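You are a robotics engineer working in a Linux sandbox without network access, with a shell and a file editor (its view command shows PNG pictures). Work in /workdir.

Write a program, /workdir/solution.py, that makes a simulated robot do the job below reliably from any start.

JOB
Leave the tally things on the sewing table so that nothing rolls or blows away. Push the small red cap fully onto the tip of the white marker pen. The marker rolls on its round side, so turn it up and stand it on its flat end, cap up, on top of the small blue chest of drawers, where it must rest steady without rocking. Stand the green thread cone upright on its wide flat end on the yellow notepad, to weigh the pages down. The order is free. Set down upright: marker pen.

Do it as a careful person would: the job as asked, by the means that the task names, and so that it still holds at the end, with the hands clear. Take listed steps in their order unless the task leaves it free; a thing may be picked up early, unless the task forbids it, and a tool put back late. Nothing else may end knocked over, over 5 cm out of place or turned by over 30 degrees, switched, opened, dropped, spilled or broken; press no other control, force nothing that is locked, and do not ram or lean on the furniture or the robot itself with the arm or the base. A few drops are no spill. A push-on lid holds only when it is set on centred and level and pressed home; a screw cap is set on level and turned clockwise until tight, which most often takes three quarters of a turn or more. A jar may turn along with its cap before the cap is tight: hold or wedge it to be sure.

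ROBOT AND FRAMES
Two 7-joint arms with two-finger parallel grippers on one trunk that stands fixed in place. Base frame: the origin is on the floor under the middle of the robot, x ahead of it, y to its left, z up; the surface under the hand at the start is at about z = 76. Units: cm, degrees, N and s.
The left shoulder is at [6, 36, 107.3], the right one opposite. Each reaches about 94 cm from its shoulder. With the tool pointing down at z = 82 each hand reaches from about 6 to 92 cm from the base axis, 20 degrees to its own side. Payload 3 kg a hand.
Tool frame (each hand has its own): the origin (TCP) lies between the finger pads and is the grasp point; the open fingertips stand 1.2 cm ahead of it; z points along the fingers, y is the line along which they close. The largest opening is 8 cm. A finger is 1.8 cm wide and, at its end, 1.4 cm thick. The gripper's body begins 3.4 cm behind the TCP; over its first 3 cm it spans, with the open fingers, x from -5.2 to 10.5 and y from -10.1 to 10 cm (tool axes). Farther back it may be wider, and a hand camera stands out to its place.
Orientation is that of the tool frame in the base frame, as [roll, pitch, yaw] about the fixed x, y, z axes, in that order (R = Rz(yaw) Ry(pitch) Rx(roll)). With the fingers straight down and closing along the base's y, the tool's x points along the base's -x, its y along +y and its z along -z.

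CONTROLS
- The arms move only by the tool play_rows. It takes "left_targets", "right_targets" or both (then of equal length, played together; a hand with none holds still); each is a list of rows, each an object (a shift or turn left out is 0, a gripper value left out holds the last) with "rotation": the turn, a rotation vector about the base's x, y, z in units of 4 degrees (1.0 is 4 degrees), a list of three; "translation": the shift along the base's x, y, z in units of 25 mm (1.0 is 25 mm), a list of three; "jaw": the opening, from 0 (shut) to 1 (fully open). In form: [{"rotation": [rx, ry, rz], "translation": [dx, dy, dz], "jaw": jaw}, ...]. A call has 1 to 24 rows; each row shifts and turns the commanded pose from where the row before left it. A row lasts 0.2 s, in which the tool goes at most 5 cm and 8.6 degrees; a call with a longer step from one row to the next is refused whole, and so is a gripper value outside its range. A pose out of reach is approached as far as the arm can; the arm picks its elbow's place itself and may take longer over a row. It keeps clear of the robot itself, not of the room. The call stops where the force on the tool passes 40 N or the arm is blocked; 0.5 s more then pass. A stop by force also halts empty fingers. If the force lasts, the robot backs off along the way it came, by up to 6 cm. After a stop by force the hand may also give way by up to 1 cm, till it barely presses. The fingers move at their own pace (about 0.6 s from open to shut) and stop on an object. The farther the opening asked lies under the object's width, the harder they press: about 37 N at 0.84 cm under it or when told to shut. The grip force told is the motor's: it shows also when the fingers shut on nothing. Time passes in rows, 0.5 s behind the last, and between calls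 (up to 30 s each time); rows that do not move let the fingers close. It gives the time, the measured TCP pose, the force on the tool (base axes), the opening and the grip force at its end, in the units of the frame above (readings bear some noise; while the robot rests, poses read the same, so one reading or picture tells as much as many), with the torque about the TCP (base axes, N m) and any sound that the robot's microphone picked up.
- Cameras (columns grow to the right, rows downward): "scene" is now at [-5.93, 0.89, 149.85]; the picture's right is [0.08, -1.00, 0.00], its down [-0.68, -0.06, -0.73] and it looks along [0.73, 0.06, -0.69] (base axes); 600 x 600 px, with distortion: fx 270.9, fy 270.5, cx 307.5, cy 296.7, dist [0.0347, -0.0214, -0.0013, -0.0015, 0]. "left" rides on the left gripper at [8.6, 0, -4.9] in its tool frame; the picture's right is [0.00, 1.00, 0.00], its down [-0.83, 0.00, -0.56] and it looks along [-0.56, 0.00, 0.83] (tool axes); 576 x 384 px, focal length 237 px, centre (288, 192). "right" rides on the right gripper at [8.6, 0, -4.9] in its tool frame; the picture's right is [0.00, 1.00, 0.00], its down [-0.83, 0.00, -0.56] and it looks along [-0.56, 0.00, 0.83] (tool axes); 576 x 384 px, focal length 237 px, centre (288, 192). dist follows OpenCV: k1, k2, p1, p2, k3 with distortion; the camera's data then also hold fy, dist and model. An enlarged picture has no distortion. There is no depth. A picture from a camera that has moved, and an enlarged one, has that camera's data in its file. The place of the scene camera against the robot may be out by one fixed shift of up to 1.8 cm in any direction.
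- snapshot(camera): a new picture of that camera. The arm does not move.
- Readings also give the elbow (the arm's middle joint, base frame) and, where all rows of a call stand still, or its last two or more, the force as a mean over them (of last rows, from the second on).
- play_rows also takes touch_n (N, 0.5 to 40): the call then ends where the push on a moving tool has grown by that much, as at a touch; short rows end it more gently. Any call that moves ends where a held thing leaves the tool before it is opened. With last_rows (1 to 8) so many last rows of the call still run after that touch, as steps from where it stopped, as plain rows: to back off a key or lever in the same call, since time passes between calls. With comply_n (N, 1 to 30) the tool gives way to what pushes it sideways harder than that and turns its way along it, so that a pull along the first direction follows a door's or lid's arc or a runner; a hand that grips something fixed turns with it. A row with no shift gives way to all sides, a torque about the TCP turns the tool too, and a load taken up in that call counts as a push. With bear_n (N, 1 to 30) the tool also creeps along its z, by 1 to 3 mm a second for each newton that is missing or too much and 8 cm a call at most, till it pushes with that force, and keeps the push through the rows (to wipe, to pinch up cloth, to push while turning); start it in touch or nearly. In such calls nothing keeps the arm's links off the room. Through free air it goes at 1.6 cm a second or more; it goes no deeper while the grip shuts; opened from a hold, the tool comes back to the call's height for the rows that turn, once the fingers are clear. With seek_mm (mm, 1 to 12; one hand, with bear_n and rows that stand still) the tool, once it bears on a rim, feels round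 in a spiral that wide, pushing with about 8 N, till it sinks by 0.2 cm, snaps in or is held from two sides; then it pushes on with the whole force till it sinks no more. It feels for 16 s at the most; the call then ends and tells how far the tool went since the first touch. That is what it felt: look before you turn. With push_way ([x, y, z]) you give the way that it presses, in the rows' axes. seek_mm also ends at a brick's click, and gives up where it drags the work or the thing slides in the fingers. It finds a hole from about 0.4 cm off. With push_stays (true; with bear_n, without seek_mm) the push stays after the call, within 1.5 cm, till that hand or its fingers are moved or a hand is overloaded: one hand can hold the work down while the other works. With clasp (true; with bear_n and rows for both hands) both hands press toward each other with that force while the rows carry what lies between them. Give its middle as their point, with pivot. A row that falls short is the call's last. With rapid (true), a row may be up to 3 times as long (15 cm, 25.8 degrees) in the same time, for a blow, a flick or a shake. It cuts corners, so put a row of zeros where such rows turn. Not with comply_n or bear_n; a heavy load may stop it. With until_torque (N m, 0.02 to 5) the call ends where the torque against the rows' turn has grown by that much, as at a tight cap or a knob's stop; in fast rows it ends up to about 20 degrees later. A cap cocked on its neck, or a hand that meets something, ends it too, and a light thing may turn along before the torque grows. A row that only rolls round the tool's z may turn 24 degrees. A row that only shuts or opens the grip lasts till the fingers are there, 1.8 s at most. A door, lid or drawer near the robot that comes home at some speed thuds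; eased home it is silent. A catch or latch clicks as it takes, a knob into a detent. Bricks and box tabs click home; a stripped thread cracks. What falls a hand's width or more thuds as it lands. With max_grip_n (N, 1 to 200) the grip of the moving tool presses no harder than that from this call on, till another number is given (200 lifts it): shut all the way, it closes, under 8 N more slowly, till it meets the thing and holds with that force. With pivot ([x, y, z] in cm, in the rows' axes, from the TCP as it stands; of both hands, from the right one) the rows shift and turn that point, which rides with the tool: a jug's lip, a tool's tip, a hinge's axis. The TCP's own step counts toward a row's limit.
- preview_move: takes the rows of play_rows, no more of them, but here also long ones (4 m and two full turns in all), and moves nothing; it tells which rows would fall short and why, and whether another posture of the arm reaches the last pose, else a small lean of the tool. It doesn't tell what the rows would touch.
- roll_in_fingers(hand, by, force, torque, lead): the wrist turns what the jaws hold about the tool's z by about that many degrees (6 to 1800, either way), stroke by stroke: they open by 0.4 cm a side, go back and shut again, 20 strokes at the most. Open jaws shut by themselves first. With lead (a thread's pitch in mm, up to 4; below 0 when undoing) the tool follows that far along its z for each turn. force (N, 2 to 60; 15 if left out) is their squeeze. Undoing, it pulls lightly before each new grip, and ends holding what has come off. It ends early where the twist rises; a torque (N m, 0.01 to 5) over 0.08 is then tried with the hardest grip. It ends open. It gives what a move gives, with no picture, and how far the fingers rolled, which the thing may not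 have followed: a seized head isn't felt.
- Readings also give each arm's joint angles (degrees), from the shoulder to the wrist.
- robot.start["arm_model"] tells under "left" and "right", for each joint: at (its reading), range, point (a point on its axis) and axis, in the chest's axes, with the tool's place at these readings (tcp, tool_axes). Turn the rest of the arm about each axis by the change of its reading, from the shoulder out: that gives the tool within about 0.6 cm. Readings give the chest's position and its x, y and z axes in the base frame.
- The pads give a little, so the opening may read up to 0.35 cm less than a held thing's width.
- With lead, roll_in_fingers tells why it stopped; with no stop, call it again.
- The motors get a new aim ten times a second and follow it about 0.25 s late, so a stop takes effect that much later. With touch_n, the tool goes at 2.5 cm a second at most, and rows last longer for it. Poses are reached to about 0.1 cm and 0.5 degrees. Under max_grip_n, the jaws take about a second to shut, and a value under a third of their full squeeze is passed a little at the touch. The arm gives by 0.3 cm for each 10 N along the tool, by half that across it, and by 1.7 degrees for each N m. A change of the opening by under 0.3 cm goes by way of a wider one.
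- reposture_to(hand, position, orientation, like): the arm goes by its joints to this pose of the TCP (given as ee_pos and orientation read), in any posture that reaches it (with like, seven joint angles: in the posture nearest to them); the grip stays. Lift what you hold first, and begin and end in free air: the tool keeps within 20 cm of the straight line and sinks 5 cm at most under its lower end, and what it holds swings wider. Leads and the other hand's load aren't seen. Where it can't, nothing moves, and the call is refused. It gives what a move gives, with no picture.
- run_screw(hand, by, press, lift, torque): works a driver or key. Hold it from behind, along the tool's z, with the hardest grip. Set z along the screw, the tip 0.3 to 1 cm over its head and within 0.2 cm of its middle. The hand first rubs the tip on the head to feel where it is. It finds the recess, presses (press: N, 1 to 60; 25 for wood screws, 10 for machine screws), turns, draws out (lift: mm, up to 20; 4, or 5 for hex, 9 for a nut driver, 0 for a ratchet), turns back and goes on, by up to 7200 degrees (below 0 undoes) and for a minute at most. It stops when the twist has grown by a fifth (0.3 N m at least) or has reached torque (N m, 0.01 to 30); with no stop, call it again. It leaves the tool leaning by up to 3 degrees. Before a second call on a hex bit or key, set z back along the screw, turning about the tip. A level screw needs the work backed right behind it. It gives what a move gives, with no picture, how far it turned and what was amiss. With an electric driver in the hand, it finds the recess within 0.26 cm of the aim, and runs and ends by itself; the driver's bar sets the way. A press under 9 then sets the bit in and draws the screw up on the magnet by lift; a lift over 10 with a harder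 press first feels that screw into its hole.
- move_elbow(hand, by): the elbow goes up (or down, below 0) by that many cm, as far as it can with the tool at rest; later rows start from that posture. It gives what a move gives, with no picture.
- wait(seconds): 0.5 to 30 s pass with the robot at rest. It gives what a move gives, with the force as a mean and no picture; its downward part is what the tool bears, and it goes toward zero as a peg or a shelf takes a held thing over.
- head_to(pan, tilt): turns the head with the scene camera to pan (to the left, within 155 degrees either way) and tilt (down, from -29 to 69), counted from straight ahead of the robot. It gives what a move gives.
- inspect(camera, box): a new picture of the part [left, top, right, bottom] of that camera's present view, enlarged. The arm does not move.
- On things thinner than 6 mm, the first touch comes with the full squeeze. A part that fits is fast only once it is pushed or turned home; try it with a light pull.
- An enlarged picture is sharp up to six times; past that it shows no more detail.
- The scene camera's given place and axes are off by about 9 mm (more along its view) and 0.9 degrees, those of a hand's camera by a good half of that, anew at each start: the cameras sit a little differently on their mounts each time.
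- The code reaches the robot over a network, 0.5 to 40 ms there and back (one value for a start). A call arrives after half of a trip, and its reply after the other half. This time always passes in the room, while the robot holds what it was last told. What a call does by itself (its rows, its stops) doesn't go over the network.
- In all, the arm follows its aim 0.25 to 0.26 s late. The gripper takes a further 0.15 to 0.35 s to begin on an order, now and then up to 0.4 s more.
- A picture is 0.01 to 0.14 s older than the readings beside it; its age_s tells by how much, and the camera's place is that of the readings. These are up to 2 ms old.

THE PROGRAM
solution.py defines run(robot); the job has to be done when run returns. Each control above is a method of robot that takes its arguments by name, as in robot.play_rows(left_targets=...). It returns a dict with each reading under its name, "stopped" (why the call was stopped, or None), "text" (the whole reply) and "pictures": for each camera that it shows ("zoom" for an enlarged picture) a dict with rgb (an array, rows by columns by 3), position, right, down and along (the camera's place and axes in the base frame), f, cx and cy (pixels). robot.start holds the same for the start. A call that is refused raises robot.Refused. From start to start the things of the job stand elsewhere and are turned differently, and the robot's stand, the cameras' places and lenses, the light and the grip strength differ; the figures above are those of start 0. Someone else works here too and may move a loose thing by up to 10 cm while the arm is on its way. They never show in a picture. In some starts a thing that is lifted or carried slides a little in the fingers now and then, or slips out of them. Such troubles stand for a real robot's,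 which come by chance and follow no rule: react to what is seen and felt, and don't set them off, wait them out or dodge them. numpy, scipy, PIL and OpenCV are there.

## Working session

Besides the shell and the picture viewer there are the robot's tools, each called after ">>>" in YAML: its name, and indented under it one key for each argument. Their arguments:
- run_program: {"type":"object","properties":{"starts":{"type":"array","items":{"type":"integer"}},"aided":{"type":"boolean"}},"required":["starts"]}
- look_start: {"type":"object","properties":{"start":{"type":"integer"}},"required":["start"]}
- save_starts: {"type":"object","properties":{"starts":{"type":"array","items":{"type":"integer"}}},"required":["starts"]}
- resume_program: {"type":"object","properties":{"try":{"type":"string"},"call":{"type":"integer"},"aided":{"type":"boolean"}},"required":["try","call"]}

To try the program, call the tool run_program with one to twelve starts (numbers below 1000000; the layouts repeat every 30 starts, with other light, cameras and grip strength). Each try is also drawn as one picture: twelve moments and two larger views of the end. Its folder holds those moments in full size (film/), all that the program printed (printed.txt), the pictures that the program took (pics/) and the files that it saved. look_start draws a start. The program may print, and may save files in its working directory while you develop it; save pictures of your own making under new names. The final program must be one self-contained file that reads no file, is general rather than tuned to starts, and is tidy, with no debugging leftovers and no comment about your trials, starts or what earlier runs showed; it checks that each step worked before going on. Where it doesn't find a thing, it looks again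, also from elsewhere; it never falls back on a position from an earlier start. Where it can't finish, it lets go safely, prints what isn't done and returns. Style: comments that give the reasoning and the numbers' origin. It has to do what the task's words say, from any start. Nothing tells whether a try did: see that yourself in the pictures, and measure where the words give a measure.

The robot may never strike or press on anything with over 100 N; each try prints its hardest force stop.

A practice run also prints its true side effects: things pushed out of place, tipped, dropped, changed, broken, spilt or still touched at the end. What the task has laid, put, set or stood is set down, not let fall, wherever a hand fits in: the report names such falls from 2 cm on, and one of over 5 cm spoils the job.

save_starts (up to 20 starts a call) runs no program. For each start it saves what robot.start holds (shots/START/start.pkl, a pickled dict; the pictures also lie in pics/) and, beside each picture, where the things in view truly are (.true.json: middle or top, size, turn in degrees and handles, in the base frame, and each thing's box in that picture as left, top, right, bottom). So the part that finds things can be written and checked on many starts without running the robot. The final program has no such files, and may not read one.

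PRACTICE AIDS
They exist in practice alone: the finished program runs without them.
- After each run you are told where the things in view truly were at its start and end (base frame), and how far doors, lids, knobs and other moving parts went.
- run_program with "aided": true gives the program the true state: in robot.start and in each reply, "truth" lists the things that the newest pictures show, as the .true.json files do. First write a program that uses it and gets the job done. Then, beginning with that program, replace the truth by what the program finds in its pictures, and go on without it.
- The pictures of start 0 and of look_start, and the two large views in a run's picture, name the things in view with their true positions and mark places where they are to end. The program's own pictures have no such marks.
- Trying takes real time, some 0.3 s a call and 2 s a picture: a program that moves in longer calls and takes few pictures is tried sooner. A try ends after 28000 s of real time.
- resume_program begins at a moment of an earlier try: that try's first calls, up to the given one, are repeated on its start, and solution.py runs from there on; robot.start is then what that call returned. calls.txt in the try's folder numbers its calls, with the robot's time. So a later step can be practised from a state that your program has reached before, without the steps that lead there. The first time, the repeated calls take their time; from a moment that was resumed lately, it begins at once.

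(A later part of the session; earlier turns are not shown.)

```bash
cd /workdir && cat src/a_head.py src/c_move.py
```

```text
"""Stand the green cone on the notepad, cap the marker and stand it on the chest of drawers.

The marker is first stood on the table, so that one hand can put the cap on from above and
press it home against the table. It is then lifted by its cap on to the chest.

Each round of work begins with a look and does whatever is still missing. A thing that was
moved or has slipped is therefore simply found and taken again.

Units are cm, degrees and N. A pose is a 4x4 matrix; a tool pose that the arm is sent to is a
"stance" [x, y, z, heading, roll, tilt]. Shapes were measured in enlarged hand-camera pictures.
"""
from collections import Counter
from contextlib import suppress
from dataclasses import dataclass
from itertools import product

import cv2
import numpy as np
from scipy.ndimage import map_coordinates
from scipy.optimize import minimize
from scipy.spatial.distance import cdist
from scipy.spatial.transform import Rotation

HANDS = ("left", "right")
UP = np.array([0.0, 0.0, 1.0])
TABLE_Z = 76.0
TABLE_HALF_WIDTH = 40.0
WORK_DEPTH = 62.0           # the loose things are sought this far in from the table's front edge


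class Trouble(Exception):
    """A step did not work; the message says what was seen or felt."""


class Slid(Trouble):
    """The grip went slack or the opening changed while a thing was carried."""


class Blocked(Trouble):
    """There is no free way to where a hand has to go."""


class Awkward(Trouble):
    """No grip is free with which a thing could be brought to its place."""

    def __init__(self, shape):
        super().__init__(f"no hand can take the {shape.name} where it has to go")
        self.shape = shape


class Missing(Trouble):
    """A search of the whole table did not find a thing."""


# ---------------------------------------------------------------------------------- geometry

def pose(at=(0, 0, 0), axes="Z", *angles):
    """The pose at a point, turned about its own axes in the order given."""
    matrix = np.eye(4)
    matrix[:3, 3] = at
    for axis, angle in zip(axes, np.radians(angles)):
        i, j = {"X": (1, 2), "Y": (2, 0), "Z": (0, 1)}[axis]
        turn = np.eye(4)
        turn[i, i] = turn[j, j] = np.cos(angle)
        turn[j, i], turn[i, j] = np.sin(angle), -np.sin(angle)
        matrix = matrix @ turn
    return matrix


def moved(matrix, points):
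    return np.asarray(points, float) @ matrix[:3, :3].T + matrix[:3, 3]


def local(matrix, points):
    return (np.asarray(points, float) - matrix[:3, 3]) @ matrix[:3, :3]


def heading_of(vector):
    return np.degrees(np.arctan2(vector[1], vector[0]))


def lathe(*profile):
    """Corner points of a convex round body from its (height, radius) profile."""
    angle = np.linspace(0, 2 * np.pi, 24, endpoint=False)
    return np.vstack([np.c_[r * np.cos(angle), r * np.sin(angle), np.full(24, z)] for z, r in profile])


def block(xs, ys, zs):
    return np.array([(x, y, z) for x in xs for y in ys for z in zs], float)


def surroundings(points, matrix, margin):
    """Points of a thing, moved to its pose and spread by a margin to all sides."""
    return (moved(matrix, points)[:, None] + block(*[(-margin, margin)] * 3)).reshape(-1, 3)


@dataclass(frozen=True)
class Prism:
    """An obstacle: a rectangle with rounded corners, drawn out along z. Covers box and cylinder."""
    centre: tuple
    half: tuple
    radius: float = 0.0

    def distance(self, points):
        beyond = np.abs(points - self.centre) - self.half
        flat = np.hypot(*np.moveaxis(np.maximum(beyond[..., :2], 0), -1, 0))
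        flat += np.minimum(beyond[..., :2].max(-1), 0) - self.radius
        high = beyond[..., 2]
        return np.hypot(np.maximum(flat, 0), np.maximum(high, 0)) + np.minimum(np.maximum(flat, high), 0)

    def corners(self):
        if self.radius:
            return lathe((-self.half[2], self.radius), (self.half[2], self.radius)) + self.centre
        return block(*[(-half, half) for half in self.half]) + self.centre


def post(x, y, low, high, radius):
    return Prism((x, y, (low + high) / 2), (0, 0, (high - low) / 2), radius)


def crate(xs, ys, zs):
    limits = np.array([xs, ys, zs], float)
    return Prism(tuple(limits.mean(1)), tuple(np.diff(limits)[:, 0] / 2))


# ------------------------------------------------------------------------------------ things

@dataclass(frozen=True, eq=False)
class Shape:
    """A kind of thing. Its origin is the middle of the face it stands on, z runs up its axis."""
    name: str
    colour: str
    coloured: list          # convex parts that show this colour
    plain: list             # its other convex parts
    prisms: list
    height: float
    lying: tuple = None     # on its side: height of the origin, and lean of the axis from upright
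    spins: tuple = (0,)     # turns about its axis from which a fit is begun
    glossy: tuple = ()      # flat faces that glare may turn white

    @property
    def middle(self):
        """The point of the axis in the middle of the coloured parts."""
        heights = self.coloured[0][:, 2]
        return UP * (heights.min() + heights.max()) / 2

    def parts(self, matrix):
        """Corner points of all its convex parts, at a pose."""
        return [moved(matrix, part) for part in self.coloured + self.plain]


RADIUS = 0.9                # of both barrel and cap
BARREL_TOP = 8.75           # the cap's mouth comes to rest here when it is home
NECK_TOP = 11.25            # a cap that misses the neck stands on it at this height
CAP_HEIGHT = 4.7
BARREL = lathe((0, RADIUS), (BARREL_TOP, RADIUS))
CAP_TOP = lathe((CAP_HEIGHT, 0.74))
CAP_PARTS = [lathe((0, RADIUS), (4.48, RADIUS), (CAP_HEIGHT, 0.74)),
             block((0.85, 1.25), (-0.17, 0.17), (0.8, 4.33))]       # the clip marks the cap's x

PEN = Shape("marker pen", "red",
            [lathe((BARREL_TOP, 0.55), (10.8, 0.55), (11.3, 0.3)), lathe((11.3, 0.18), (11.9, 0.18), (12.2, 0.02))],
            [BARREL], [post(0, 0, 0, 12.2, RADIUS)], 12.2, (RADIUS, 90))
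CAP = Shape("cap", "red", CAP_PARTS, [], [post(0, 0, 0, CAP_HEIGHT, 1.1)], CAP_HEIGHT,
            (RADIUS, 90), (60, 180, 300), (CAP_TOP,))
CAPPED = Shape("capped marker", "red", [part + UP * BARREL_TOP for part in CAP_PARTS], [BARREL],
               [post(0, 0, 0, 13.45, 1.1)], BARREL_TOP + CAP_HEIGHT, (RADIUS, 90), (60, 180, 300),
               (CAP_TOP + UP * BARREL_TOP,))
CONE = Shape("green cone", "green", [lathe((0.5, 3.4), (10.3, 2.44), (10.7, 1.3))], [lathe((10.7, 1.2), (12, 1.2))],
             [post(0, 0, 0, top, radius) for top, radius in ((5, 3.4), (8, 2.9), (10.5, 2.5), (12, 1.2))],
             12.0, (3.42, 95.5))
PAD = Shape("notepad", "yellow", [block((-10.5, 10.5), (-13.7, 13.7), (0.4, 0.8))], [],
            [crate((-10.5, 10.5), (-13.7, 13.7), (0, 0.8))], 0.8, None, (0, 45, 90, 135))
CHEST = Shape("chest of drawers", "slate", [block((-8, 8), (-9, 9), (0, 12.2))], [],
              [crate((-8, 8), (-9, 9), (0, 12.2)), crate((-10.8, 10.8), (-4, 4), (0, 8.6))],  # with handles
              12.2, None, (0, 30, 60, 90, 120, 150))

# The fixed fittings, from the middle of the table's front edge (x inward, y to the left).
FITTINGS = [post(14.5, -4, 0, 53, 1.0),                             # pole of the thread stand
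            crate((4, 26), (-5, -3), (49.5, 51.5)),                 # its cross arm
            post(7.5, -4, 0, 7.2, 5.0), post(7.5, -4, 0, 14.2, 0.6),   # empty plate and spindle
            post(21.5, -4, 0, 7.2, 5.0), post(21.5, -4, 0, 19.2, 3.4),  # plate with the red cone
            crate((35, 90), (13, 27), (0, 25)), crate((40, 52), (15, 24), (0, 31)),  # sewing machine
            crate((47, 68), (-7, 0), (0, 7))]                       # brush
# Other red things, with 1.3 cm to spare for an error in their place: on the table the red cone and
# the brush's handle, and on the notepad the binding strip, which may be at either end.
RED_FITTINGS = [post(21.5, -4, 6, 19, 4.6), crate((45.5, 69.5), (-8.5, 1.5), (3, 8))]
BINDING = [block((-11.8, 11.8), (13 * end, 17.3 * end), (0, 1)) for end in (1, -1)]

# ------------------------------------------------------------------------------------ moving

def tool_pose(stance):
    """At heading 0 and tilt 0 the fingers point down and the camera is on the robot's side.

    A positive tilt raises the camera. The heading is not wrapped: it follows the last joint.
    """
    return pose(stance[:3], "ZXY", stance[3], stance[4], stance[5] + 180)


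def tool_turns(stances):
    angles = stances[..., 3:].reshape(-1, 3) + (0, 0, 180)
    return Rotation.from_euler("ZXY", angles, degrees=True).as_matrix().reshape(stances.shape[:-1] + (3, 3))


def stance_of(matrix, near):
    heading, roll, tilt = Rotation.from_matrix(matrix[:3, :3] * (-1, 1, -1)).as_euler("ZXY", degrees=True)
    return np.r_[matrix[:3, 3], near + (heading - near + 180) % 360 - 180, roll, tilt]


def shifted(stances, shift):
    return stances + np.concatenate([shift, np.zeros_like(shift)], -1)


def drawn_back(stances, distance):
    return shifted(stances, -distance * tool_turns(stances)[..., 2])


def upright(hold, foot, heading):
    """The stance at which a thing, at the pose hold in the tool, stands upright on the point foot."""
    x, y, z = hold[:3, 2] * (-1, 1, -1)
    stance = np.array([0, 0, 0, heading, np.degrees(np.arcsin(y)), np.degrees(np.arctan2(-x, z))])
    return shifted(stance, foot - moved(tool_pose(stance), hold[:3, 3]))


def subdivide(paths, cm, degrees):
    """Paths (..., waypoint, 6) in steps no longer than given, without their first points."""
    pieces = []
    for start, end in zip(np.moveaxis(paths, -2, 0)[:-1], np.moveaxis(paths, -2, 0)[1:]):
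        change = end - start
        longest = max(np.linalg.norm(change[..., :3], axis=-1).max() / cm,
                      np.linalg.norm(change[..., 3:], axis=-1).max() / degrees)
        count = int(np.ceil(longest - 1e-6))
        pieces += [start + change * (i + 1) / count for i in range(count)]
    return np.stack(pieces or [paths[..., -1, :]], -2)


# Balls (x, y, z, radius) that fill out the hand in the tool frame, as the other hand's camera shows it.
HAND_BALLS = np.array(
    [(0, y, -5.9, 2.5) for y in np.linspace(-7.8, 7.8, 9)]                  # the slim, wide body
    + [(x, y, -4.7, 1.3) for x in (-0.9, 0.9) for y in (-8.9, 8.9)]
    + [(-3.7, 0, -6, 2.0), (-3.7, 0, -7.5, 2.0)]                            # a block on its back
    + [(9.2, 0, -6, 2.0), (6.8, 0, -7.5, 1.2), (4.5, 0, -8.5, 1.2)]         # the camera on its stalk
    + [(0, y, -8.5, 3.0) for y in np.linspace(-7.4, 7.4, 6)]
    + [(0, y, -13, 3.4) for y in (-6.6, 6.6)]                               # knob and cable
    + [(0, 0, z, 5.3) for z in (-14, -18, -22, -26)])                       # the wrist
FINGER_BALLS = np.array([(0, 0.7, 0.3, 1.0), (0, 0.9, -1.2, 1.1), (0, 1.5, -2.8, 1.5)])
# Balls on the forearm: how far back from the wrist, how far toward its side plate, radius.
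FOREARM_BALLS = np.array([(0, 0, 6), (0, 8, 5), (6, 8, 4.5), (12, 7.5, 4.5), (19, 4, 5.5), (26, 0, 6.3),
                          (32, 0, 6.5), (39, 0, 7.5)])


class Chain:
    """One arm's joints, worked out for many postures at once."""

    def __init__(self, model, chest, plate_side):
        self.points, self.axes = moved(chest, model["point"]), np.array(model["axis"]) @ chest[:3, :3].T
        self.tcp, self.tool = moved(chest, model["tcp"]), chest[:3, :3] @ np.array(model["tool_axes"]).T
        self.at, self.limits, self.plate_side = np.array(model["at"]), np.array(model["range"]), plate_side

    def forward(self, joints):
        """The tool's place and axes, and a point and the axis of each joint."""
        turn, shift, points, axes = np.eye(3)[None], np.zeros((len(joints), 3)), [], []
        for point, axis, angle in zip(self.points, self.axes, np.radians(joints - self.at).T[..., None, None]):
            cross = np.cross(np.eye(3), axis)
            points.append(turn @ point + shift)
            turn = turn @ (np.eye(3) + np.sin(angle) * cross + (1 - np.cos(angle)) * cross @ cross)
            axes.append(turn @ axis)
            shift = points[-1] - turn @ point
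        return turn @ self.tcp + shift, turn @ self.tool, np.stack(points, 1), np.stack(axes, 1)

    def forearm(self, points, axes):
        back = axes[:, 4] * np.sign(((points[:, 3] - points[:, 4]) * axes[:, 4]).sum(1, keepdims=True))
        return (points[:, None, 4] + back[:, None] * FOREARM_BALLS[:, :1]
                + self.plate_side * axes[:, None, 5] * FOREARM_BALLS[:, 1:2])

    def follow(self, joints, steps):
        """Joint angles, miss in cm and forearm balls at each step of paths (path, step, 6).

        Like the robot, this takes the least joint motion that does each step.
        """
        angles, misses, forearms = [], [], []
        for place, turn in zip(np.moveaxis(steps[..., :3], 1, 0), np.moveaxis(tool_turns(steps), 1, 0)):
            for last in (False, False, False, True):
                tcp, tool, points, axes = self.forward(joints)
                # 30 cm of shift weigh as much as a radian of turn.
                error = np.c_[(place - tcp) / 30, np.cross(tool, turn, axis=1).sum(2) / 2]
                if not last:
                    rates = np.concatenate([np.cross(axes, tcp[:, None] - points) / 30, axes], 2)
                    pull = np.linalg.solve(rates.transpose(0, 2, 1) @ rates + 1e-3 * np.eye(6), error[..., None])
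                    joints = joints + np.degrees(rates @ pull)[..., 0]
            angles.append(joints)
            misses.append(30 * np.linalg.norm(error, axis=1))
            forearms.append(self.forearm(points, axes))
        return np.stack(angles, 1), np.stack(misses, 1), np.stack(forearms, 1)


class Link:
    """The robot, with its latest readings."""

    def __init__(self, robot):
        self.robot, self.readings = robot, dict(robot.start)

    def call(self, name, **arguments):
        try:
            reply = getattr(self.robot, name)(**arguments)
        except self.robot.Refused as refusal:
            raise Trouble(f"the robot refused {name}: {refusal}") from None
        self.readings.update(reply)
        return reply


class Arm:
    """One arm with its gripper and camera."""

    LEAST_ROOM = 0.4        # cm; things are placed to about 0.3 cm
    LEAST_MARGIN = 5.0      # degrees; at a joint's limit the robot swings its elbow far out

    def __init__(self, name, link):
        self.name, self.link = name, link
        start = link.readings
        chest = np.eye(4)
        chest[:3] = np.c_[np.transpose(start["chest axes"]), start["chest position"]]
        self.chain = Chain(start["arm_model"][name], chest, -1 if name == "left" else 1)
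        self.home = self.aim = stance_of(self.pose, 0)
        self.gains = white_gains(start["pictures"][name])
        self.mount = calibrate_mount(start["pictures"][name], self.opening)
        self.load = self.hold = None    # the shape that is held, and its pose in the tool frame
        self.scene = self.other = None

    def reading(self, key):
        return np.array(self.link.readings[f"{self.name}_{key}"], float)

    @property
    def pose(self):
        return pose(self.reading("ee_pos"), "ZYX", *self.reading("orientation")[::-1])

    @property
    def stance(self):
        return stance_of(self.pose, self.aim[3])

    @property
    def opening(self):
        return float(self.reading("opening"))

    # Pictures

    def view_of(self, picture):
        tool = self.pose
        parts = [HAND_FRONT] + [finger for part in FINGER_PARTS for finger in finger_points(part, self.opening)]
        return View(picture, tool @ self.mount, self.gains, [moved(tool, part) for part in parts],
                    self.load and {self.load: tool @ self.hold})

    def snapshot(self):
        return self.link.call("snapshot", camera=self.name)["pictures"][self.name]

    def close_up(self, points):
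        """An enlarged picture that takes in these points."""
        lens = self.link.robot.start["pictures"][self.name]
        size = np.array(lens["rgb"].shape[1::-1])
        seen = local(self.pose @ self.mount, points)
        pixels = np.clip(seen[:, :2] / np.maximum(seen[:, 2:], 1) * lens["f"] + (lens["cx"], lens["cy"]), 0, size)
        # A box of the picture's own proportions; past six times an enlargement shows no more.
        box = np.floor(size * np.clip((np.ptp(pixels, axis=0) / size).max(), 1 / 6, 1))
        corner = np.clip(np.round((pixels.min(0) + pixels.max(0) - box) / 2), 0, size - box)
        reply = self.link.call("inspect", camera=self.name, box=[int(edge) for edge in (*corner, *(corner + box))])
        return reply["pictures"]["zoom"]

    # Planning

    def balls(self):
        """Middles and radii of the balls that fill out this arm as it stands."""
        _, _, points, axes = self.chain.forward(self.reading("joint angles")[None])
        return (np.vstack([moved(self.pose, HAND_BALLS[:, :3]), self.chain.forearm(points, axes)[0]]),
                np.r_[HAND_BALLS[:, 3], FOREARM_BALLS[:, 2]])

    def room(self, centres, radii, obstacles, floor):
        """The least gap between balls (..., ball, 3) and the obstacles, the floor and the other arm."""
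        gaps = centres[..., 2] - floor
        for matrix, prisms in obstacles:
            inside = local(matrix, centres)
            for prism in prisms:
                gaps = np.minimum(gaps, prism.distance(inside))
        # The robot keeps its arms a few cm apart, and would leave the path to do so.
        others, other_radii = self.other.balls()
        apart = cdist(centres.reshape(-1, 3), others) - other_radii - 4
        return (np.minimum(gaps, apart.min(1).reshape(gaps.shape)) - radii).min(-1)

    def cost(self, paths, joints, opening, obstacles, load=None, floor=None, ends_only=False):
        """What speaks against each path (path, waypoint, 6), and the joint angles at its end.

        The cost is infinite where a path is out of reach or blocked. load is a held (shape, hold).
        With a floor given the hand is at work there, and only the fingers may come down to it.
        ends_only is for looking ahead, where the way between two stances is chosen later.
        """
        steps = subdivide(paths, *((8, 18) if ends_only else (2, 8)))
        checked = slice(-1, None) if ends_only else slice(None)
        tips = np.vstack(finger_points(FINGER_BALLS[:, :3], opening))
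        tip_radii = np.tile(FINGER_BALLS[:, 3], 2)
        if load:
            shape, hold = load
            radius = shape.prisms[0].radius
            axis = np.outer(np.linspace(radius, shape.height - radius, 7), UP)
            tips, tip_radii = np.vstack([tips, moved(hold, axis)]), np.r_[tip_radii, np.full(7, radius)]
        turns, places = np.swapaxes(tool_turns(steps[:, checked]), -1, -2), steps[:, checked, None, :3]
        room = np.minimum(self.room(HAND_BALLS[:, :3] @ turns + places, HAND_BALLS[:, 3], obstacles, floor or TABLE_Z),
                          self.room(tips @ turns + places, tip_radii, obstacles, 0 if floor else TABLE_Z))
        costs, joints = np.full(len(paths), np.inf), np.broadcast_to(joints, (len(paths), 7)).copy()
        free = np.flatnonzero(room.min(1) > self.LEAST_ROOM)
        if len(free):
            angles, misses, forearms = self.chain.follow(joints[free], steps[free])
            room = np.minimum(room[free], self.room(forearms[:, checked], FOREARM_BALLS[:, 2], obstacles, TABLE_Z))
            margin = np.minimum(angles - self.chain.limits[:, 0], self.chain.limits[:, 1] - angles).min(2)
            # The arm loses a way to move when it is stretched (elbow under 27 degrees) or the wrist is straight.
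            margin = np.minimum(margin, angles[..., 3] - 27)
            straight = np.exp(-(angles[..., 5] / 10) ** 2)
            crowding = 30 * np.exp(-np.abs(room) / 1.2) + (30 * np.exp(-np.abs(margin) / 8) + 6 * straight)[:, checked]
            swing = np.abs(np.diff(angles, axis=1, prepend=joints[free, None])).max(2).sum(1)
            allowed = (room.min(1) > self.LEAST_ROOM) & (margin.min(1) > self.LEAST_MARGIN) & (misses.max(1) < 0.5)
            costs[free] = np.where(allowed, crowding.max(1) + crowding.mean(1) + swing / 40, np.inf)
            joints[free] = angles[:, -1]
        return costs, joints

    def route(self, goal, opening):
        """The best way to a stance: straight, or up, across (perhaps nearer the robot) and down."""
        start, (inward, leftward) = self.aim, self.scene.table[:3, :2].T
        paths = [np.linspace(start, goal, 5)]
        for rise in (0, 4, 9, 15, 23):
            up, down = start.copy(), goal.copy()
            up[2] = down[2] = max(start[2], goal[2]) + rise
            for nearer, turned in product((0, 12, 24), (0.5, 0, 1)):
                between = shifted((up + down) / 2, -nearer * inward)
                between[3:] = up[3:] + turned * (down - up)[3:]
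                paths.append([start, up, between, down, goal])
        if self.load and goal[2] > start[2] + 6:    # a load may also stay low until it is well over the table
            for share, x, y in product((0.3, 0.6), (0, 4, 8), (0, -4, 4)):
                low = shifted(start + share * (goal - start), x * inward + y * leftward)
                high = low.copy()
                low[2], high[2] = start[2], goal[2]
                paths.append([start, low, high, (high + goal) / 2, goal])
        paths, load = np.array(paths), self.load and (self.load, self.hold)
        legs = np.linalg.norm(np.diff(paths[..., :3], axis=1), axis=2)
        costs = legs.sum(1) / 12
        if load:    # a thing that slips out bounces about a third as far as it fell, and should stay on the table
            points = np.linspace(paths[:, :-1, :3], paths[:, 1:, :3], 7)
            scatter = np.maximum(points[..., 2] - TABLE_Z, 1) / 3
            risk = np.exp(-np.maximum(self.scene.from_edge(points), 0) / scatter) + scatter / 30
            costs += 2 * (risk.mean(0) * legs).sum(1)
        # The short ways are tried first, as one of them mostly does.
        for batch in np.array_split(np.argsort(costs), [4, 16]):
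            against = self.cost(paths[batch], self.reading("joint angles"), opening, self.scene.obstacles(), load)[0]
            if np.isfinite(against).any():
                return paths[batch[np.argmin(against + costs[batch])]][1:]
        return None

    # Moving

    def play(self, stances, opening=None, cm=3.0, degrees=7.0, **options):
        """Go through stances on straight lines; returns why the robot stopped early, or None."""
        steps = subdivide(np.vstack([self.aim, stances]), cm, degrees)
        turns = Rotation.from_matrix(tool_turns(np.vstack([self.aim, steps])))
        # Rows count shifts in 2.5 cm and turns in 4 degrees, and the jaw in its full 8 cm.
        rows = [{"translation": (shift / 2.5).tolist(), "rotation": (turn / 4).tolist()} for shift, turn in
                zip(np.diff(steps[:, :3], axis=0, prepend=self.aim[None, :3]),
                    (turns[1:] * turns[:-1].inv()).as_rotvec(degrees=True))]
        if opening is not None:
            rows[0]["jaw"] = opening / 8
        # A load that slides down drags over the table, so it is felt for after every 4.5 cm.
        # The cone would be caught by its top and pulled over on so long a way.
        count = int(np.clip((1.5 if self.load is CONE else 4.5) / cm, 1, 24)) if self.load else 24
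        for first in range(0, len(rows), count):
            before = self.opening
            reply = self.link.call("play_rows", **{self.name + "_targets": rows[first:first + count]}, **options)
            self.aim = steps[:first + count][-1]
            off = self.stance - self.aim
            # The robot counts on from its aim, but from where it is after a stop or a miss.
            if reply["stopped"] or np.linalg.norm(off[:3]) > 0.3 or np.linalg.norm(off[3:]) > 1.2:
                self.aim = self.stance
            if self.load and (before - self.opening > 0.15 or self.reading("grip_force") < 5):
                raise Slid(f"the {self.load.name} slid in the fingers")
            if reply["stopped"]:
                return reply["stopped"]
            if np.linalg.norm(off[:3]) > 1.5 or np.linalg.norm(off[3:]) > 5:
                raise Trouble(f"the {self.name} hand fell short by {np.linalg.norm(off[:3]):.1f} cm")
        return None

    def go(self, stances, opening=None, **options):
        """Like play, for a move on which nothing should be met."""
        stopped = self.play(stances, opening, **options)
        if stopped:
            raise Trouble(f"the {self.name} hand was stopped: {stopped}")

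    def travel(self, goals, opening=None):
        """Go to the first of the goals to which there is a free way, and return its index."""
        for rise in (0, 4, 4):      # a hand that is hemmed in may get free by going straight up
            if rise:
                self.go([shifted(self.aim, UP * rise)], cm=0.5)
            for index, goal in enumerate(goals):
                path = self.route(goal, max(self.opening, opening or 0))
                if path is not None:
                    self.go(path, opening, cm=1.5 if self.load else 3.0)
                    return index
        raise Blocked(f"there is no free way for the {self.name} hand")

    def grip(self, opening, **options):
        """Open or shut the fingers; the further rows give them time to get there."""
        self.link.call("play_rows", **{self.name + "_targets": [{"jaw": opening / 8}, {}, {}]}, **options)
```

```bash
cd /workdir && cat src/b_see.py src/z_dev.py
```

```text
# ------------------------------------------------------------------------------------ seeing

# The hand camera on the tool as built: columns are the picture's right, down and line of view.
CAMERA_MOUNT = np.array([[0, -0.8265, -0.563, 8.6], [1, 0, 0, 0], [0, -0.563, 0.8265, -4.9], [0, 0, 0, 1]])
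# Corners of the dark face that a finger pad turns to the camera; y counts from the gripping face.
PAD_FACE = np.array([[0.94, 0.89, 1.02], [0.7, 0.02, 1.18], [0.94, 0, -0.52], [1.0, 0.91, -0.55]])
FINGER_PARTS = [block((-1.0, 1.0), (-0.03, 1.45), (-1.0, 1.25)),
                np.vstack([block((-1.0, 1.05), (0, 1.5), (-0.6,)), block((-1.1, 1.1), (0.2, 3.0), (-3.6,))])]
HAND_FRONT = block((-2.2, 2.2), (-10, 10), (-4.4, -3.4))      # shows at the foot of the picture


def finger_points(points, opening):
    """The same points on both fingers, in the tool frame."""
    return [(points + (0, opening / 2, 0)) * (1, side, 1) for side in (1, -1)]


def calibrate_mount(picture, opening):
    """Find where a hand camera really sits (up to 1.3 cm off) from the two pads in its picture."""
    grey = np.log(cv2.GaussianBlur(picture["rgb"].astype(np.float32).mean(2), (0, 0), 0.8) + 8)
    slopes = [cv2.Sobel(grey, cv2.CV_32F, 1 - k, k) / 8 for k in (0, 1)]

    def pixels(seen):
        return seen[..., :2] / seen[..., 2:] * picture["f"] + (picture["cx"], picture["cy"])

    points, normals = [], []
    for face in finger_points(PAD_FACE, opening):
        corners = pixels(local(CAMERA_MOUNT, face))
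        for i in range(4):
            normal = (corners[i] - corners[i - 1])[::-1] * (1, -1)
            normal *= np.sign(normal @ (corners[i] - corners.mean(0))) / np.linalg.norm(normal)
            points.append(np.linspace(face[i - 1], face[i], 12)[1:-1])
            normals.append(np.tile(normal, (10, 1)))
    points, normals = local(CAMERA_MOUNT, np.vstack(points)), np.vstack(normals)

    def contrast(seen):
        # The face is darker than all around it; tanh keeps one strong edge from deciding alone.
        at = np.moveaxis(pixels(seen)[..., ::-1] - 0.5, -1, 0)
        rise = sum(map_coordinates(slopes[k], at, order=1) * normals[:, k] for k in (0, 1))
        return np.tanh(rise / 0.12).mean(-1)

    across = np.arange(-1.2, 1.21, 0.06)
    shifts = np.stack(np.meshgrid(across, across, np.arange(-1.68, 1.7, 0.12)), -1).reshape(-1, 3)
    first = np.r_[shifts[contrast(points - shifts[:, None]).argmax()], 0]
    simplex = first + np.vstack([np.zeros(4), np.diag([0.05, 0.05, 0.05, 0.5])])
    result = minimize(lambda x: -contrast(local(pose(x[:3], "Z", x[3]), points)), first, method="Nelder-Mead",
                      options={"initial_simplex": simplex, "xatol": 2e-3, "fatol": 1e-4})
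    return CAMERA_MOUNT @ pose(result.x[:3], "Z", result.x[3])


def white_gains(picture):
    """Gains that take out a camera's colour cast: most of what is bright here is grey or white."""
    pixels = picture["rgb"][::4, ::4].reshape(-1, 3).astype(np.float32)
    top, low = pixels.max(1), pixels.min(1)
    grey = pixels[(top < 245) & (low > 70) & (low > 0.7 * top)]
    return np.median(grey[:, 1:2] / grey, 0) if len(grey) > 50 else np.ones(3, np.float32)


class View:
    """A picture with its camera's pose, and the fingers and held thing that stand in its way."""

    def __init__(self, picture, camera, gains, hand=(), load=None):
        self.camera, self.hand, self.load = camera, list(hand), load or {}
        self.f, self.centre = picture["f"], np.array([picture["cx"], picture["cy"]])
        rgb = picture["rgb"]
        if picture.get("dist") is not None:
            lens = np.array([[self.f, 0, self.centre[0]], [0, self.f, self.centre[1]], [0, 0, 1]])
            rgb = cv2.undistort(rgb, lens, np.array(picture["dist"], float))
        self.image = cv2.GaussianBlur(rgb.astype(np.float32) * gains, (0, 0), 0.8).astype(np.float32)
        self.size = np.array(rgb.shape[1::-1])
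        self.masks = {}

    def project(self, points):
        seen = local(self.camera, points)
        return seen[..., :2] / np.maximum(seen[..., 2:], 0.5) * self.f + self.centre

    def depth(self, point):
        return local(self.camera, point)[..., 2]

    def hit(self, pixels, height):
        """Where the rays through pixels meet a level plane (far away, if they never do)."""
        flat = (np.asarray(pixels, float) - self.centre) / self.f
        rays = np.concatenate([flat, np.ones_like(flat[..., :1])], -1) @ self.camera[:3, :3].T
        return self.camera[:3, 3] + rays * (height - self.camera[2, 3]) / np.minimum(rays[..., 2:], -1e-3)

    def paint(self, parts):
        canvas = np.zeros(self.size[::-1], np.uint8)
        for part in parts:
            if self.depth(part).max() > 1:
                hull = cv2.convexHull(np.clip(self.project(part) - 0.5, -2e4, 2e4).astype(np.float32))
                cv2.fillConvexPoly(canvas, np.round(hull * 16).astype(np.int32), 1, shift=4)
        return canvas > 0

    def mask(self, colour):
        """Pixels of a colour. Shares of the brightness are used, so that shade does not matter."""
        if colour not in self.masks:
            r, g, b = np.moveaxis(self.image, -1, 0)
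            if colour == "red":
                strength = r - np.maximum(g, b)
                gate = strength > np.maximum(0.25 * r, 12)
            elif colour == "green":
                strength = g - np.maximum(r, b)
                gate = strength > 0.13 * g + 1.8       # under the hand the cone is all but black
            elif colour == "yellow":
                strength = np.minimum(r, g) - b
                gate = (strength > 0.14 * g) & (g > 0.88 * r) & (g > 70)
            else:   # slate: its green lies half way from red to blue, that of the blue crate near red
                strength = b - r
                gate = (strength > 8 + 0.035 * b) & (g - r > 0.3 * strength) & (g - r < 0.75 * strength)
            # A blurred edge lies where the colour has fallen to half of what it is just inside.
            inside = cv2.dilate(np.where(gate, strength, 0), np.ones((5, 5)))
            self.masks[colour] = (inside > 0) & (strength > 0.5 * inside)
        return self.masks[colour]

    def outside(self, parts, pixels):
        """Signed distance in pixels from the joint outline of convex parts."""
        distances = []
        for part in parts:
            hull = cv2.convexHull(self.project(part).astype(np.float32))[:, 0].astype(float)
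            normals = (np.roll(hull, -1, 0) - hull)[:, ::-1] * (1, -1)
            normals /= np.maximum(np.linalg.norm(normals, axis=1, keepdims=True), 1e-9)
            distances.append((pixels @ normals.T - (normals * hull).sum(1)).max(1))
        return np.min(distances, 0)


# What other things may do to a pixel, as bits: show the same colour there, or stand in front.
ALIKE, HIDDEN = 1, 2


def outline(mask, cover):
    """Points (column, row, veiled) on the edge of a mask, leaving out those of other things of its colour.

    A veiled point may be where something in front begins: the thing reaches at least that far.
    """
    alike, hidden = (cv2.dilate(cover & bit, np.ones((5, 5))) > 0 for bit in (ALIKE, HIDDEN))
    rows, columns = np.nonzero((mask[1:] != mask[:-1]) & ~alike[1:])
    level = np.c_[columns + 0.5, rows + 1.0, hidden[rows, columns]]
    rows, columns = np.nonzero((mask[:, 1:] != mask[:, :-1]) & ~alike[:, 1:])
    return np.vstack([level, np.c_[columns + 1.0, rows + 0.5, hidden[rows, columns]]])


def fit(view, shape, points, pose_of, first, spread, slack=0.5):
    """Move a model until its outline runs through the points; returns its pose.

    pose_of turns parameters into a pose, and spread is how far each is expected from first.
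    The tolerance narrows from slack times the thing's width, so that edges of other things drop
    out. Points inside the outline count less, as glare and unknown things in front make such edges.
    """
    def distances(x):
        matrix = pose_of(x)
        beyond = view.outside([moved(matrix, part) for part in shape.coloured], points[:, :2])
        for part in [*shape.glossy, *shape.plain]:      # the colour also ends where these begin
            rim = -view.outside([moved(matrix, part)], points[:, :2])
            beyond = np.where(np.abs(rim) < np.abs(beyond), rim, beyond)
        return np.where(points[:, 2], np.maximum(beyond, 0), beyond)

    x, spread = np.array(first, float), np.array(spread, float)
    width = np.ptp(view.project(moved(pose_of(x), np.vstack(shape.coloured))), axis=0).min()
    points = points[::len(points) // 200 + 1]
    for tolerance in np.geomspace(max(slack * width, 3), max(0.015 * width, 1.5), 12) if len(points) >= 10 else ():
        now = distances(x)
        slopes = np.array([distances(x + step) - now for step in np.diag(spread * 0.004)]).T / 0.004
        # Neighbouring points err together, so all of them count as some 60 separate ones.
        weights = np.where(now < 0, 0.6, 1) / (1 + (now / tolerance) ** 2) ** 2 * 60 / len(points) / tolerance ** 2
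        stiffness = slopes.T @ (weights[:, None] * slopes) + np.eye(len(x))
        x -= spread * np.linalg.solve(stiffness, slopes.T @ (weights * now) + (x - first) / spread)
    return pose_of(x)


def misfit(view, shape, matrix, cover, spill_counts=True):
    """Share of a thing's area, at this pose, on which picture and model disagree; infinite if unseen.

    They disagree where the colour leaves gaps in the model, and where it spills over its outline.
    """
    parts = [moved(matrix, part) for part in shape.coloured]
    if view.depth(parts[0]).min() < 1:
        return np.inf
    camera, heights = local(matrix, view.camera[:3, 3])[2], shape.coloured[0][:, 2]
    in_front = [part for part in shape.plain
                if (camera < heights.min() if part[:, 2].mean() < heights.min() else camera > heights.max())]
    drawn, mask = view.paint(parts), view.mask(shape.colour)
    model = drawn & (cover & HIDDEN == 0) & ~view.paint([moved(matrix, part) for part in in_front])
    whole = cv2.contourArea(cv2.convexHull(view.project(parts[0]).astype(np.float32)))
    if model.sum() < max(0.3 * whole, 8):
        return np.inf
    labels = cv2.connectedComponents(mask.astype(np.uint8))[1]
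    spill = np.isin(labels, np.unique(labels[model & mask])) & ~drawn & (cover & ALIKE == 0)
    gaps = model & ~mask
    # Glare leaves holes in the colour, and so do the chest's grey drawer fronts.
    excused = (0.5 * gaps.sum() if shape is CHEST else
               0.9 * (gaps & view.paint([moved(matrix, face) for face in shape.glossy])).sum())
    # What is half hidden is easier to match wrongly.
    doubt = 0.2 * max(1 - (model & (cover == 0)).sum() / whole, 0)
    return (spill_counts * spill.sum() + gaps.sum() - excused) / model.sum() + doubt


def wrong_end(view, matrix):
    """Whether the cap's end that faces the camera belies a pose. Its outline is much the same either way round."""
    eye = local(matrix, view.camera[:3, 3]) - CAP.middle
    if abs(eye[2]) - CAP_HEIGHT / 2 < 0.15 * np.linalg.norm(eye):       # neither end shows
        return False
    mouth = eye[2] < 0
    rings = [view.project(moved(matrix, lathe((0 if mouth else CAP_HEIGHT, radius)))) for radius in (0.2, 0.72)]
    middle, rim = (np.median(map_coordinates(view.image[..., 0], ring.T[::-1] - 0.5, order=1)) for ring in rings)
    return mouth != (middle < 0.88 * rim)       # the bore is a third darker than its rim, the top is even


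def best(results):
    """The (misfit, pose) with the least misfit."""
    return min(results, key=lambda result: result[0], default=(np.inf, None))


def find_table(views):
    """The pose of the middle of the table's front edge, from its bright rim against the floor."""
    points, inward, weights = [], [], []
    for view in views:
        grey = cv2.GaussianBlur(view.image.min(2), (0, 0), 1.0)
        level = (np.log(grey + 10) * 45).astype(np.uint8)
        rows, columns = np.nonzero(cv2.Canny(level, 40, 70) & (cv2.dilate(grey, np.ones((7, 7))) > 95))
        along = np.dstack([cv2.Sobel(grey, cv2.CV_32F, 0, 1), -cv2.Sobel(grey, cv2.CV_32F, 1, 0)])[rows, columns]
        pixels = np.c_[columns, rows] + 0.5
        at = view.hit(pixels, TABLE_Z)[:, :2]
        along = view.hit(pixels + along / (np.hypot(*along.T)[:, None] + 1e-6), TABLE_Z)[:, :2] - at
        near = np.hypot(*at.T) < 140
        points.append(at[near])
        inward.append((along[:, ::-1] * (1, -1) / (np.hypot(*along.T)[:, None] + 1e-9))[near])
        # The scene camera's place is known three times worse than that of a hand's.
        weights.append(np.full(near.sum(), 1.0 if view.hand else 0.3))
    points, inward, weights = np.vstack(points), np.vstack(inward), np.concatenate(weights)

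    def vote(offsets, chosen, low, high):
        edges = np.arange(low, high, 0.5)
        counts = np.histogram(offsets[chosen], edges, weights=weights[chosen])[0]
        votes = np.convolve(counts, [0.5, 1, 1, 1, 0.5], "same")
        return votes.max(), edges[votes.argmax()] + 0.25

    results = []
    for yaw in np.arange(-120, 120, 0.5):
        axes = pose((0, 0, 0), "Z", yaw)[:2, :2]
        (x, y), (to_x, to_y) = (points @ axes).T, (inward @ axes).T
        front_votes, front = vote(x, to_x > 0.97, 25, 85)
        side_votes, middle = vote(y + np.sign(to_y) * TABLE_HALF_WIDTH, (np.abs(to_y) > 0.97) & (x > front), -30, 30)
        results.append((np.sqrt(front_votes * side_votes), yaw, front, middle))
    votes, yaw, front, middle = max(results)
    # Both a front and a side edge must have shown over some 40 pixels.
    return pose((0, 0, TABLE_Z), "Z", yaw) @ pose((front, middle, 0)) if votes > 40 else None


def stands(matrix):
    return matrix[2, 2] > 0.9


class Scene:
    """What is known of the table and of where the loose things are."""

    def __init__(self, table):
        self.table = table
        self.things = {}
        self.last_seen = {}     # where a thing that has gone from sight may still be

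    def forget(self, shape):
        self.last_seen[shape] = self.things.pop(shape)

    def remove(self, shape):
        """Take a thing off the table's plan; returns the pose it had."""
        self.last_seen.pop(shape, None)
        return self.things.pop(shape)

    def from_edge(self, points):
        """How far in from the nearest edge of the table points lie."""
        x, y, _ = np.moveaxis(local(self.table, points), -1, 0)
        return np.minimum(x, TABLE_HALF_WIDTH - np.abs(y))

    def on_table(self, point):
        """Whether a point lies in the part of the table that is searched, give or take 3 cm."""
        return self.from_edge(point) > -3 and local(self.table, point)[0] < WORK_DEPTH

    def over(self, base, point, margin=0.0):
        """Whether a point lies over the chest or the pad, that far in from its edge."""
        return base in self.things and bool(
            (np.abs(local(self.things[base], point)[:2]) < np.array(base.prisms[0].half[:2]) - margin).all())

    def bases(self, point):
        """Those of chest and pad that lie under a point."""
        return [base for base in (CHEST, PAD) if self.over(base, point) and point[2] > TABLE_Z + base.height - 0.5]

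    def floor(self, point):
        """Height of the surface that something at this point rests on."""
        return TABLE_Z + max((base.height for base in self.bases(point)), default=0)

    def obstacles(self, skip=()):
        things = {**self.last_seen, **self.things}
        return [(self.table, FITTINGS)] + [(things[shape], shape.prisms) for shape in things if shape not in skip]

    def room(self, points, skip):
        """The distance from points to the nearest obstacle."""
        return np.min([prism.distance(local(matrix, points))
                       for matrix, prisms in self.obstacles(skip) for prism in prisms], 0)

    def lookalikes(self, shape):
        """Corner points of the things outside the job that have this thing's colour."""
        parts = [moved(self.table, prism.corners()) for prism in RED_FITTINGS]
        parts += [moved(self.things[PAD], end) for end in BINDING if PAD in self.things]
        return parts if shape.colour == "red" else []

    def cover(self, view, shape, point):
        """What the known things do to each pixel, for a thing at this point."""
        solids = [moved(self.table, prism.corners()) for prism in FITTINGS]
        alike = self.lookalikes(shape)
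        # The camera looks in between the fingers, so they hide nothing of a slim thing that they hold.
        hiding = view.hand[:1] if shape in view.load and shape is not CONE else list(view.hand)
        for other, matrix in {**self.things, **view.load}.items():
            if other not in (shape, PAD) and not self.over(other, point):
                (hiding if other in view.load else solids).extend(other.parts(matrix))
                if other.colour == shape.colour:
                    alike += [surroundings(part, matrix, 0.2) for part in other.coloured]
        eye = view.camera[:3, 3]
        hiding += [solid for solid in solids if shape not in view.load and
                   (shape is PAD or np.hypot(*(solid.mean(0) - eye)[:2]) < np.hypot(*(point - eye)[:2]))]
        return (ALIKE * view.paint(alike) + HIDDEN * view.paint(hiding)).astype(np.uint8)

    def agreement(self, view, shape):
        """The misfit of a thing at the place where it is thought to be, and the part of it due to gaps."""
        if shape not in self.things:
            return np.inf, np.inf
        matrix = self.things[shape]
        cover = self.cover(view, shape, moved(matrix, shape.middle))
        return misfit(view, shape, matrix, cover), misfit(view, shape, matrix, cover, spill_counts=False)

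    def patches(self, view, shape):
        """Where patches of the right colour and size lie, as (point, height of the surface under it)."""
        held = [part for other, matrix in view.load.items() for part in other.parts(matrix)]
        mask = view.mask(shape.colour) & ~view.paint(held + self.lookalikes(shape))
        _, _, stats, centres = cv2.connectedComponentsWithStats(mask.astype(np.uint8))
        size = np.ptp(shape.coloured[0], axis=0)
        broadside = size.prod() / size.min()
        rises = [shape.middle[2]] + ([shape.lying[0]] if shape.lying else [])
        found = []
        for area, centre in zip(stats[1:, cv2.CC_STAT_AREA], centres[1:] + 0.5):
            for floor in (TABLE_Z, TABLE_Z + PAD.height, TABLE_Z + CHEST.height) if shape.lying else (TABLE_Z,):
                points = [view.hit(centre, floor + rise) for rise in rises]
                # Seen end on or half hidden it is much smaller, and the chest shows up to three faces.
                points = [point for point in points if self.on_table(point)
                          and (not shape.lying or self.floor(point) == floor)
                          and area >= 8 and 0.12 < area * (view.depth(point) / view.f) ** 2 / broadside < 2.5]
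                found += [(point, floor) for point in points[:1]]
        return found

    def match(self, view, shape, point, floor):
        """The best (misfit, pose) for a thing that rests on the floor given and shows at this point."""
        cover = self.cover(view, shape, point)
        reach = 1.3 * np.ptp(shape.coloured[0], axis=0).max() * view.f / view.depth(point)
        points = outline(view.mask(shape.colour), cover)
        points = points[np.linalg.norm(points[:, :2] - view.project(point), axis=1) < reach]
        # A guess is (lying, heading, spin, slack, handicap).
        guesses = [(False, 0, spin, 0.5, 0.01) for spin in shape.spins]
        if shape.lying:
            guesses += [(True, heading, spin, 0.5, 0.01) for heading in range(0, 360, 60) for spin in shape.spins]
        if shape in self.things:
            # The known pose wins a tie: a clip before or behind the cap does not show in its outline.
            known = self.things[shape]
            if stands(known):
                guesses.append((False, 0, heading_of(known[:3, 0]), 0.15, 0))
            else:
                guesses.append((True, heading_of(known[:3, 2]), heading_of(known[2, :2] * (-1, 1)), 0.15, 0))
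        results = []
        for lying, heading, spin, slack, handicap in guesses if len(points) >= 10 else ():
            rise, lean = shape.lying if lying else (0, 0)
            height = floor + rise + shape.middle[2] * np.cos(np.radians(lean))
            at = view.hit(view.project(point), height)

            def pose_of(x):
                return pose((x[0], x[1], height), "ZYZ", x[2], lean, x[3]) @ pose(-shape.middle)

            if height < view.camera[2, 3] - 1:
                spread = (5, 5, 40 if lying else 1e-3, 40)
                matrix = fit(view, shape, points, pose_of, (*at[:2], heading, spin), spread, slack)
                if self.on_table(moved(matrix, shape.middle)):
                    if lying:   # from afar a thing can look the same lying and standing; standing is the safer guess
                        handicap += 0.002 * view.depth(at) + 0.06 * (shape is CAP and wrong_end(view, matrix))
                    results.append((misfit(view, shape, matrix, cover) + handicap, matrix))
        return best(results)

    def match_held(self, view, shape, tool, hold):
        """The best (misfit, hold) for a thing in the fingers that was last seen at this hold.

        Flat pads let a thing slide down along them and turn about the line of the grip, but hardly
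        otherwise; it may also have been pushed aside as they shut. Such a change is believed only
        where it explains the picture clearly better.
        """
        cover = self.cover(view, shape, moved(tool @ hold, shape.middle))
        points = outline(view.mask(shape.colour), cover)
        down = -UP @ tool[:3, :3] * (1, 0, 1)

        def result(slide, turn, spread, slack):
            def pose_of(x):
                return tool @ pose(x[:3], "YXZ", *x[3:6]) @ hold @ pose((0, 0, 0), "Z", x[6])

            first = (*(slide * down), turn, 0, 0, 0)
            near = view.outside([surroundings(np.vstack(shape.coloured), pose_of(first), 1.0)], points[:, :2]) < 0
            matrix = fit(view, shape, points[near], pose_of, first, spread, slack)
            return misfit(view, shape, matrix, cover), np.linalg.inv(tool) @ matrix

        error, kept = result(0, 0, (0.15, 0.1, 0.15, 0.7, 0.5, 0.5, 15), 0.15)
        slips = [result(slide, turn, (1, 0.1, 1, 15, 0.5, 0.5, 15), 0.4)
                 for slide in (0, 1, 2.5) for turn in (0, -20, 20) if error > 0.04]
        slips.append(result(0, 0, (0.6, 0.1, 0.6, 0.7, 0.5, 0.5, 15), 0.3))
        if shape is CONE:       # so thick a thing may also stay askew between the pads
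            slips.append(result(0, 0, (0.6, 0.3, 0.6, 5, 8, 8, 15), 0.3))
        return best([(error, kept)] + [(1.2 * more + 0.03, slipped) for more, slipped in slips])




# ======================= DEV HOOKS
import pickle, time, traceback
np.set_printoptions(precision=2, suppress=True, linewidth=200)
_N = {PEN: 'marker pen', CAP: 'marker cap', CHEST: 'small parts chest', CONE: 'green thread cone', PAD: 'tally pad', CAPPED: 'marker pen'}
_LOG = []; _T = {}; _S = {'depth': 0, 'n': 0, 'link': None}
_F = []; _print = print
def dprint(*a): _F.append(' '.join(map(str, a)))
_P = set()
def print(*a, **k):
    dprint('>>', *a)
    if a not in _P: _P.add(a); _print(*a, **k)
_H = {}
def _slips(n, name, r):
    for arm in _S.get('arms', []):
        if not arm.load or name != 'play_rows' or arm.opening > 7:
            if not arm.load: _H.pop(arm.name, None)
            continue
        t = _T.get(_N[arm.load])
        if not t or t.get('when') != r.get('time'): continue
        now = (arm.load, local(arm.pose, t['centre']))
        old = _H.get(arm.name)
        if old and old[0] is now[0] and np.linalg.norm(old[1] - now[1]) > 0.3:
            dprint(f"      #{n} SLIP {arm.load.name} by {now[1] - old[1]} z {t['centre']} tilt {t['tilt']} open {arm.opening} F {arm.reading('grip_force')} t={r['time']}")
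        _H[arm.name] = now
def _moves(n, r):
    for t in r.get('truth') or []:
        old = _T.get(t['name'])
        held = [_N[a.load] for a in _S.get('arms', []) if a.load] + ['marker cap'] * any(a.load is CAPPED for a in _S.get('arms', []))
        if old and t['name'] in _N.values() and t['name'] not in held and np.linalg.norm(np.subtract(old['centre'], t['centre'])) > 1:
            dprint(f"      #{n} MOVED {t['name']} {old['centre']} {old.get('yaw')} -> {t['centre']} {t.get('yaw')} tilt {t.get('tilt')} t={r.get('time')}")
_init = Job.__init__
def _jinit(self, robot): _init(self, robot); _S['arms'] = self.arms
Job.__init__ = _jinit
_call = Link.call
def _tcall(self, name, **k):
    r = _call(self, name, **k); _S['n'] += 1; _S['link'] = self
    _moves(_S['n'], r)
    for t in r.get('truth') or []: _T[t['name']] = dict(t, when=r.get('time'))
    _slips(_S['n'], name, r)
    _LOG.append((name, k, r))
    if r.get('stopped') or 'heard' in r['text'] or 'out of reach' in r['text']:
        dprint('      #%d' % _S['n'], 'STOP', r.get('stopped'), [l for l in r['text'].split('\n') if 'heard' in l or 'out of reach' in l])
    return r
Link.call = _tcall
def _err(shape, M):
    t = _T.get(_N[shape])
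    if M is None or t is None: return 'n/a'
    c = moved(M, UP * (6.1 if shape is CAPPED else shape.height / 2) + (np.array([.17, 0, 0]) if shape is CAP else 0))
    return f"err {c - t['centre']} tilt {np.degrees(np.arccos(np.clip(M[2,2],-1,1))):.1f}/{t['tilt']} at {t['centre']}"
def _wrap(cls, name, after=None):
    f = getattr(cls, name)
    def g(self, *a, **k):
        t0 = time.process_time(); _S['depth'] += 1
        try: r = f(self, *a, **k)
        finally: _S['depth'] -= 1
        dprint('  ' * _S['depth'] + f"#{_S['n']} {name} {time.process_time() - t0:.1f}s", after(self, r, *a, **k) if after else '')
        return r
    setattr(cls, name, g)
def _hold(arm):
    H = arm.hold; a = H[:3, 2]; s = -H[:3, 3] @ a
    return f"along {s:.2f} off {moved(H, UP * s)} ang {np.degrees(np.arctan2(a[0], -a[2])):.1f} {np.degrees(np.arcsin(a[1])):.1f} clipy {H[1,0]:.2f} open {arm.opening}"
_wrap(Job, 'look', lambda s, r, arm, view=None: arm.name + ' ' + ' | '.join(f"{sh.name[:5]} {_err(sh, M).split(' tilt')[0]}{'' if stands(M) else 'L'}" for sh, M in s.scene.things.items()))
_wrap(Job, 'focus', lambda s, r, arm, shape, p=None: f"{shape.name} {r} {_err(shape, s.scene.things.get(shape))}")
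_wrap(Job, 'check_hold', lambda s, r, arm, p=None: f"{arm.load.name} {_hold(arm)} {_err(arm.load, arm.pose @ arm.hold)}")
_wrap(Job, 'plan', lambda s, r, arm, shape, o, st: f"{arm.name} {shape.name} {[tuple(np.round(g[[3,5]]).astype(int).tolist()) for g in r]}")
_wrap(Job, 'slip_on', lambda s, r, arm: f"{r} pen {_T.get('marker pen',{}).get('centre')} {_T.get('marker pen',{}).get('tilt')} cap {_T.get('marker cap',{}).get('centre')}")
_wrap(Arm, 'travel', lambda s, r, *a: f"{s.name} #{r} {s.aim} q {np.round(s.reading('joint angles')).astype(int)} t={s.link.readings['time']}")
for _n in ('take', 'set_down', 'press_home', 'peer', 'recover', 'give_up_load', 'lay_anew', 'make_way'): _wrap(Job, _n)
_run = run
def run(robot):
    for t in robot.start.get('truth') or []: _T[t['name']] = t
    try: _run(robot)
    except Exception: traceback.print_exc(file=__import__('sys').stdout)
    finally:
        pickle.dump((robot.start, _LOG), open('log.pkl', 'wb')); open('dev.txt', 'w').write('\n'.join(_F) + '\n')
        _print('\n'.join([l.strip()[:110] for l in _F if 'SLIP' in l or 'MOVED' in l][:4]))
```

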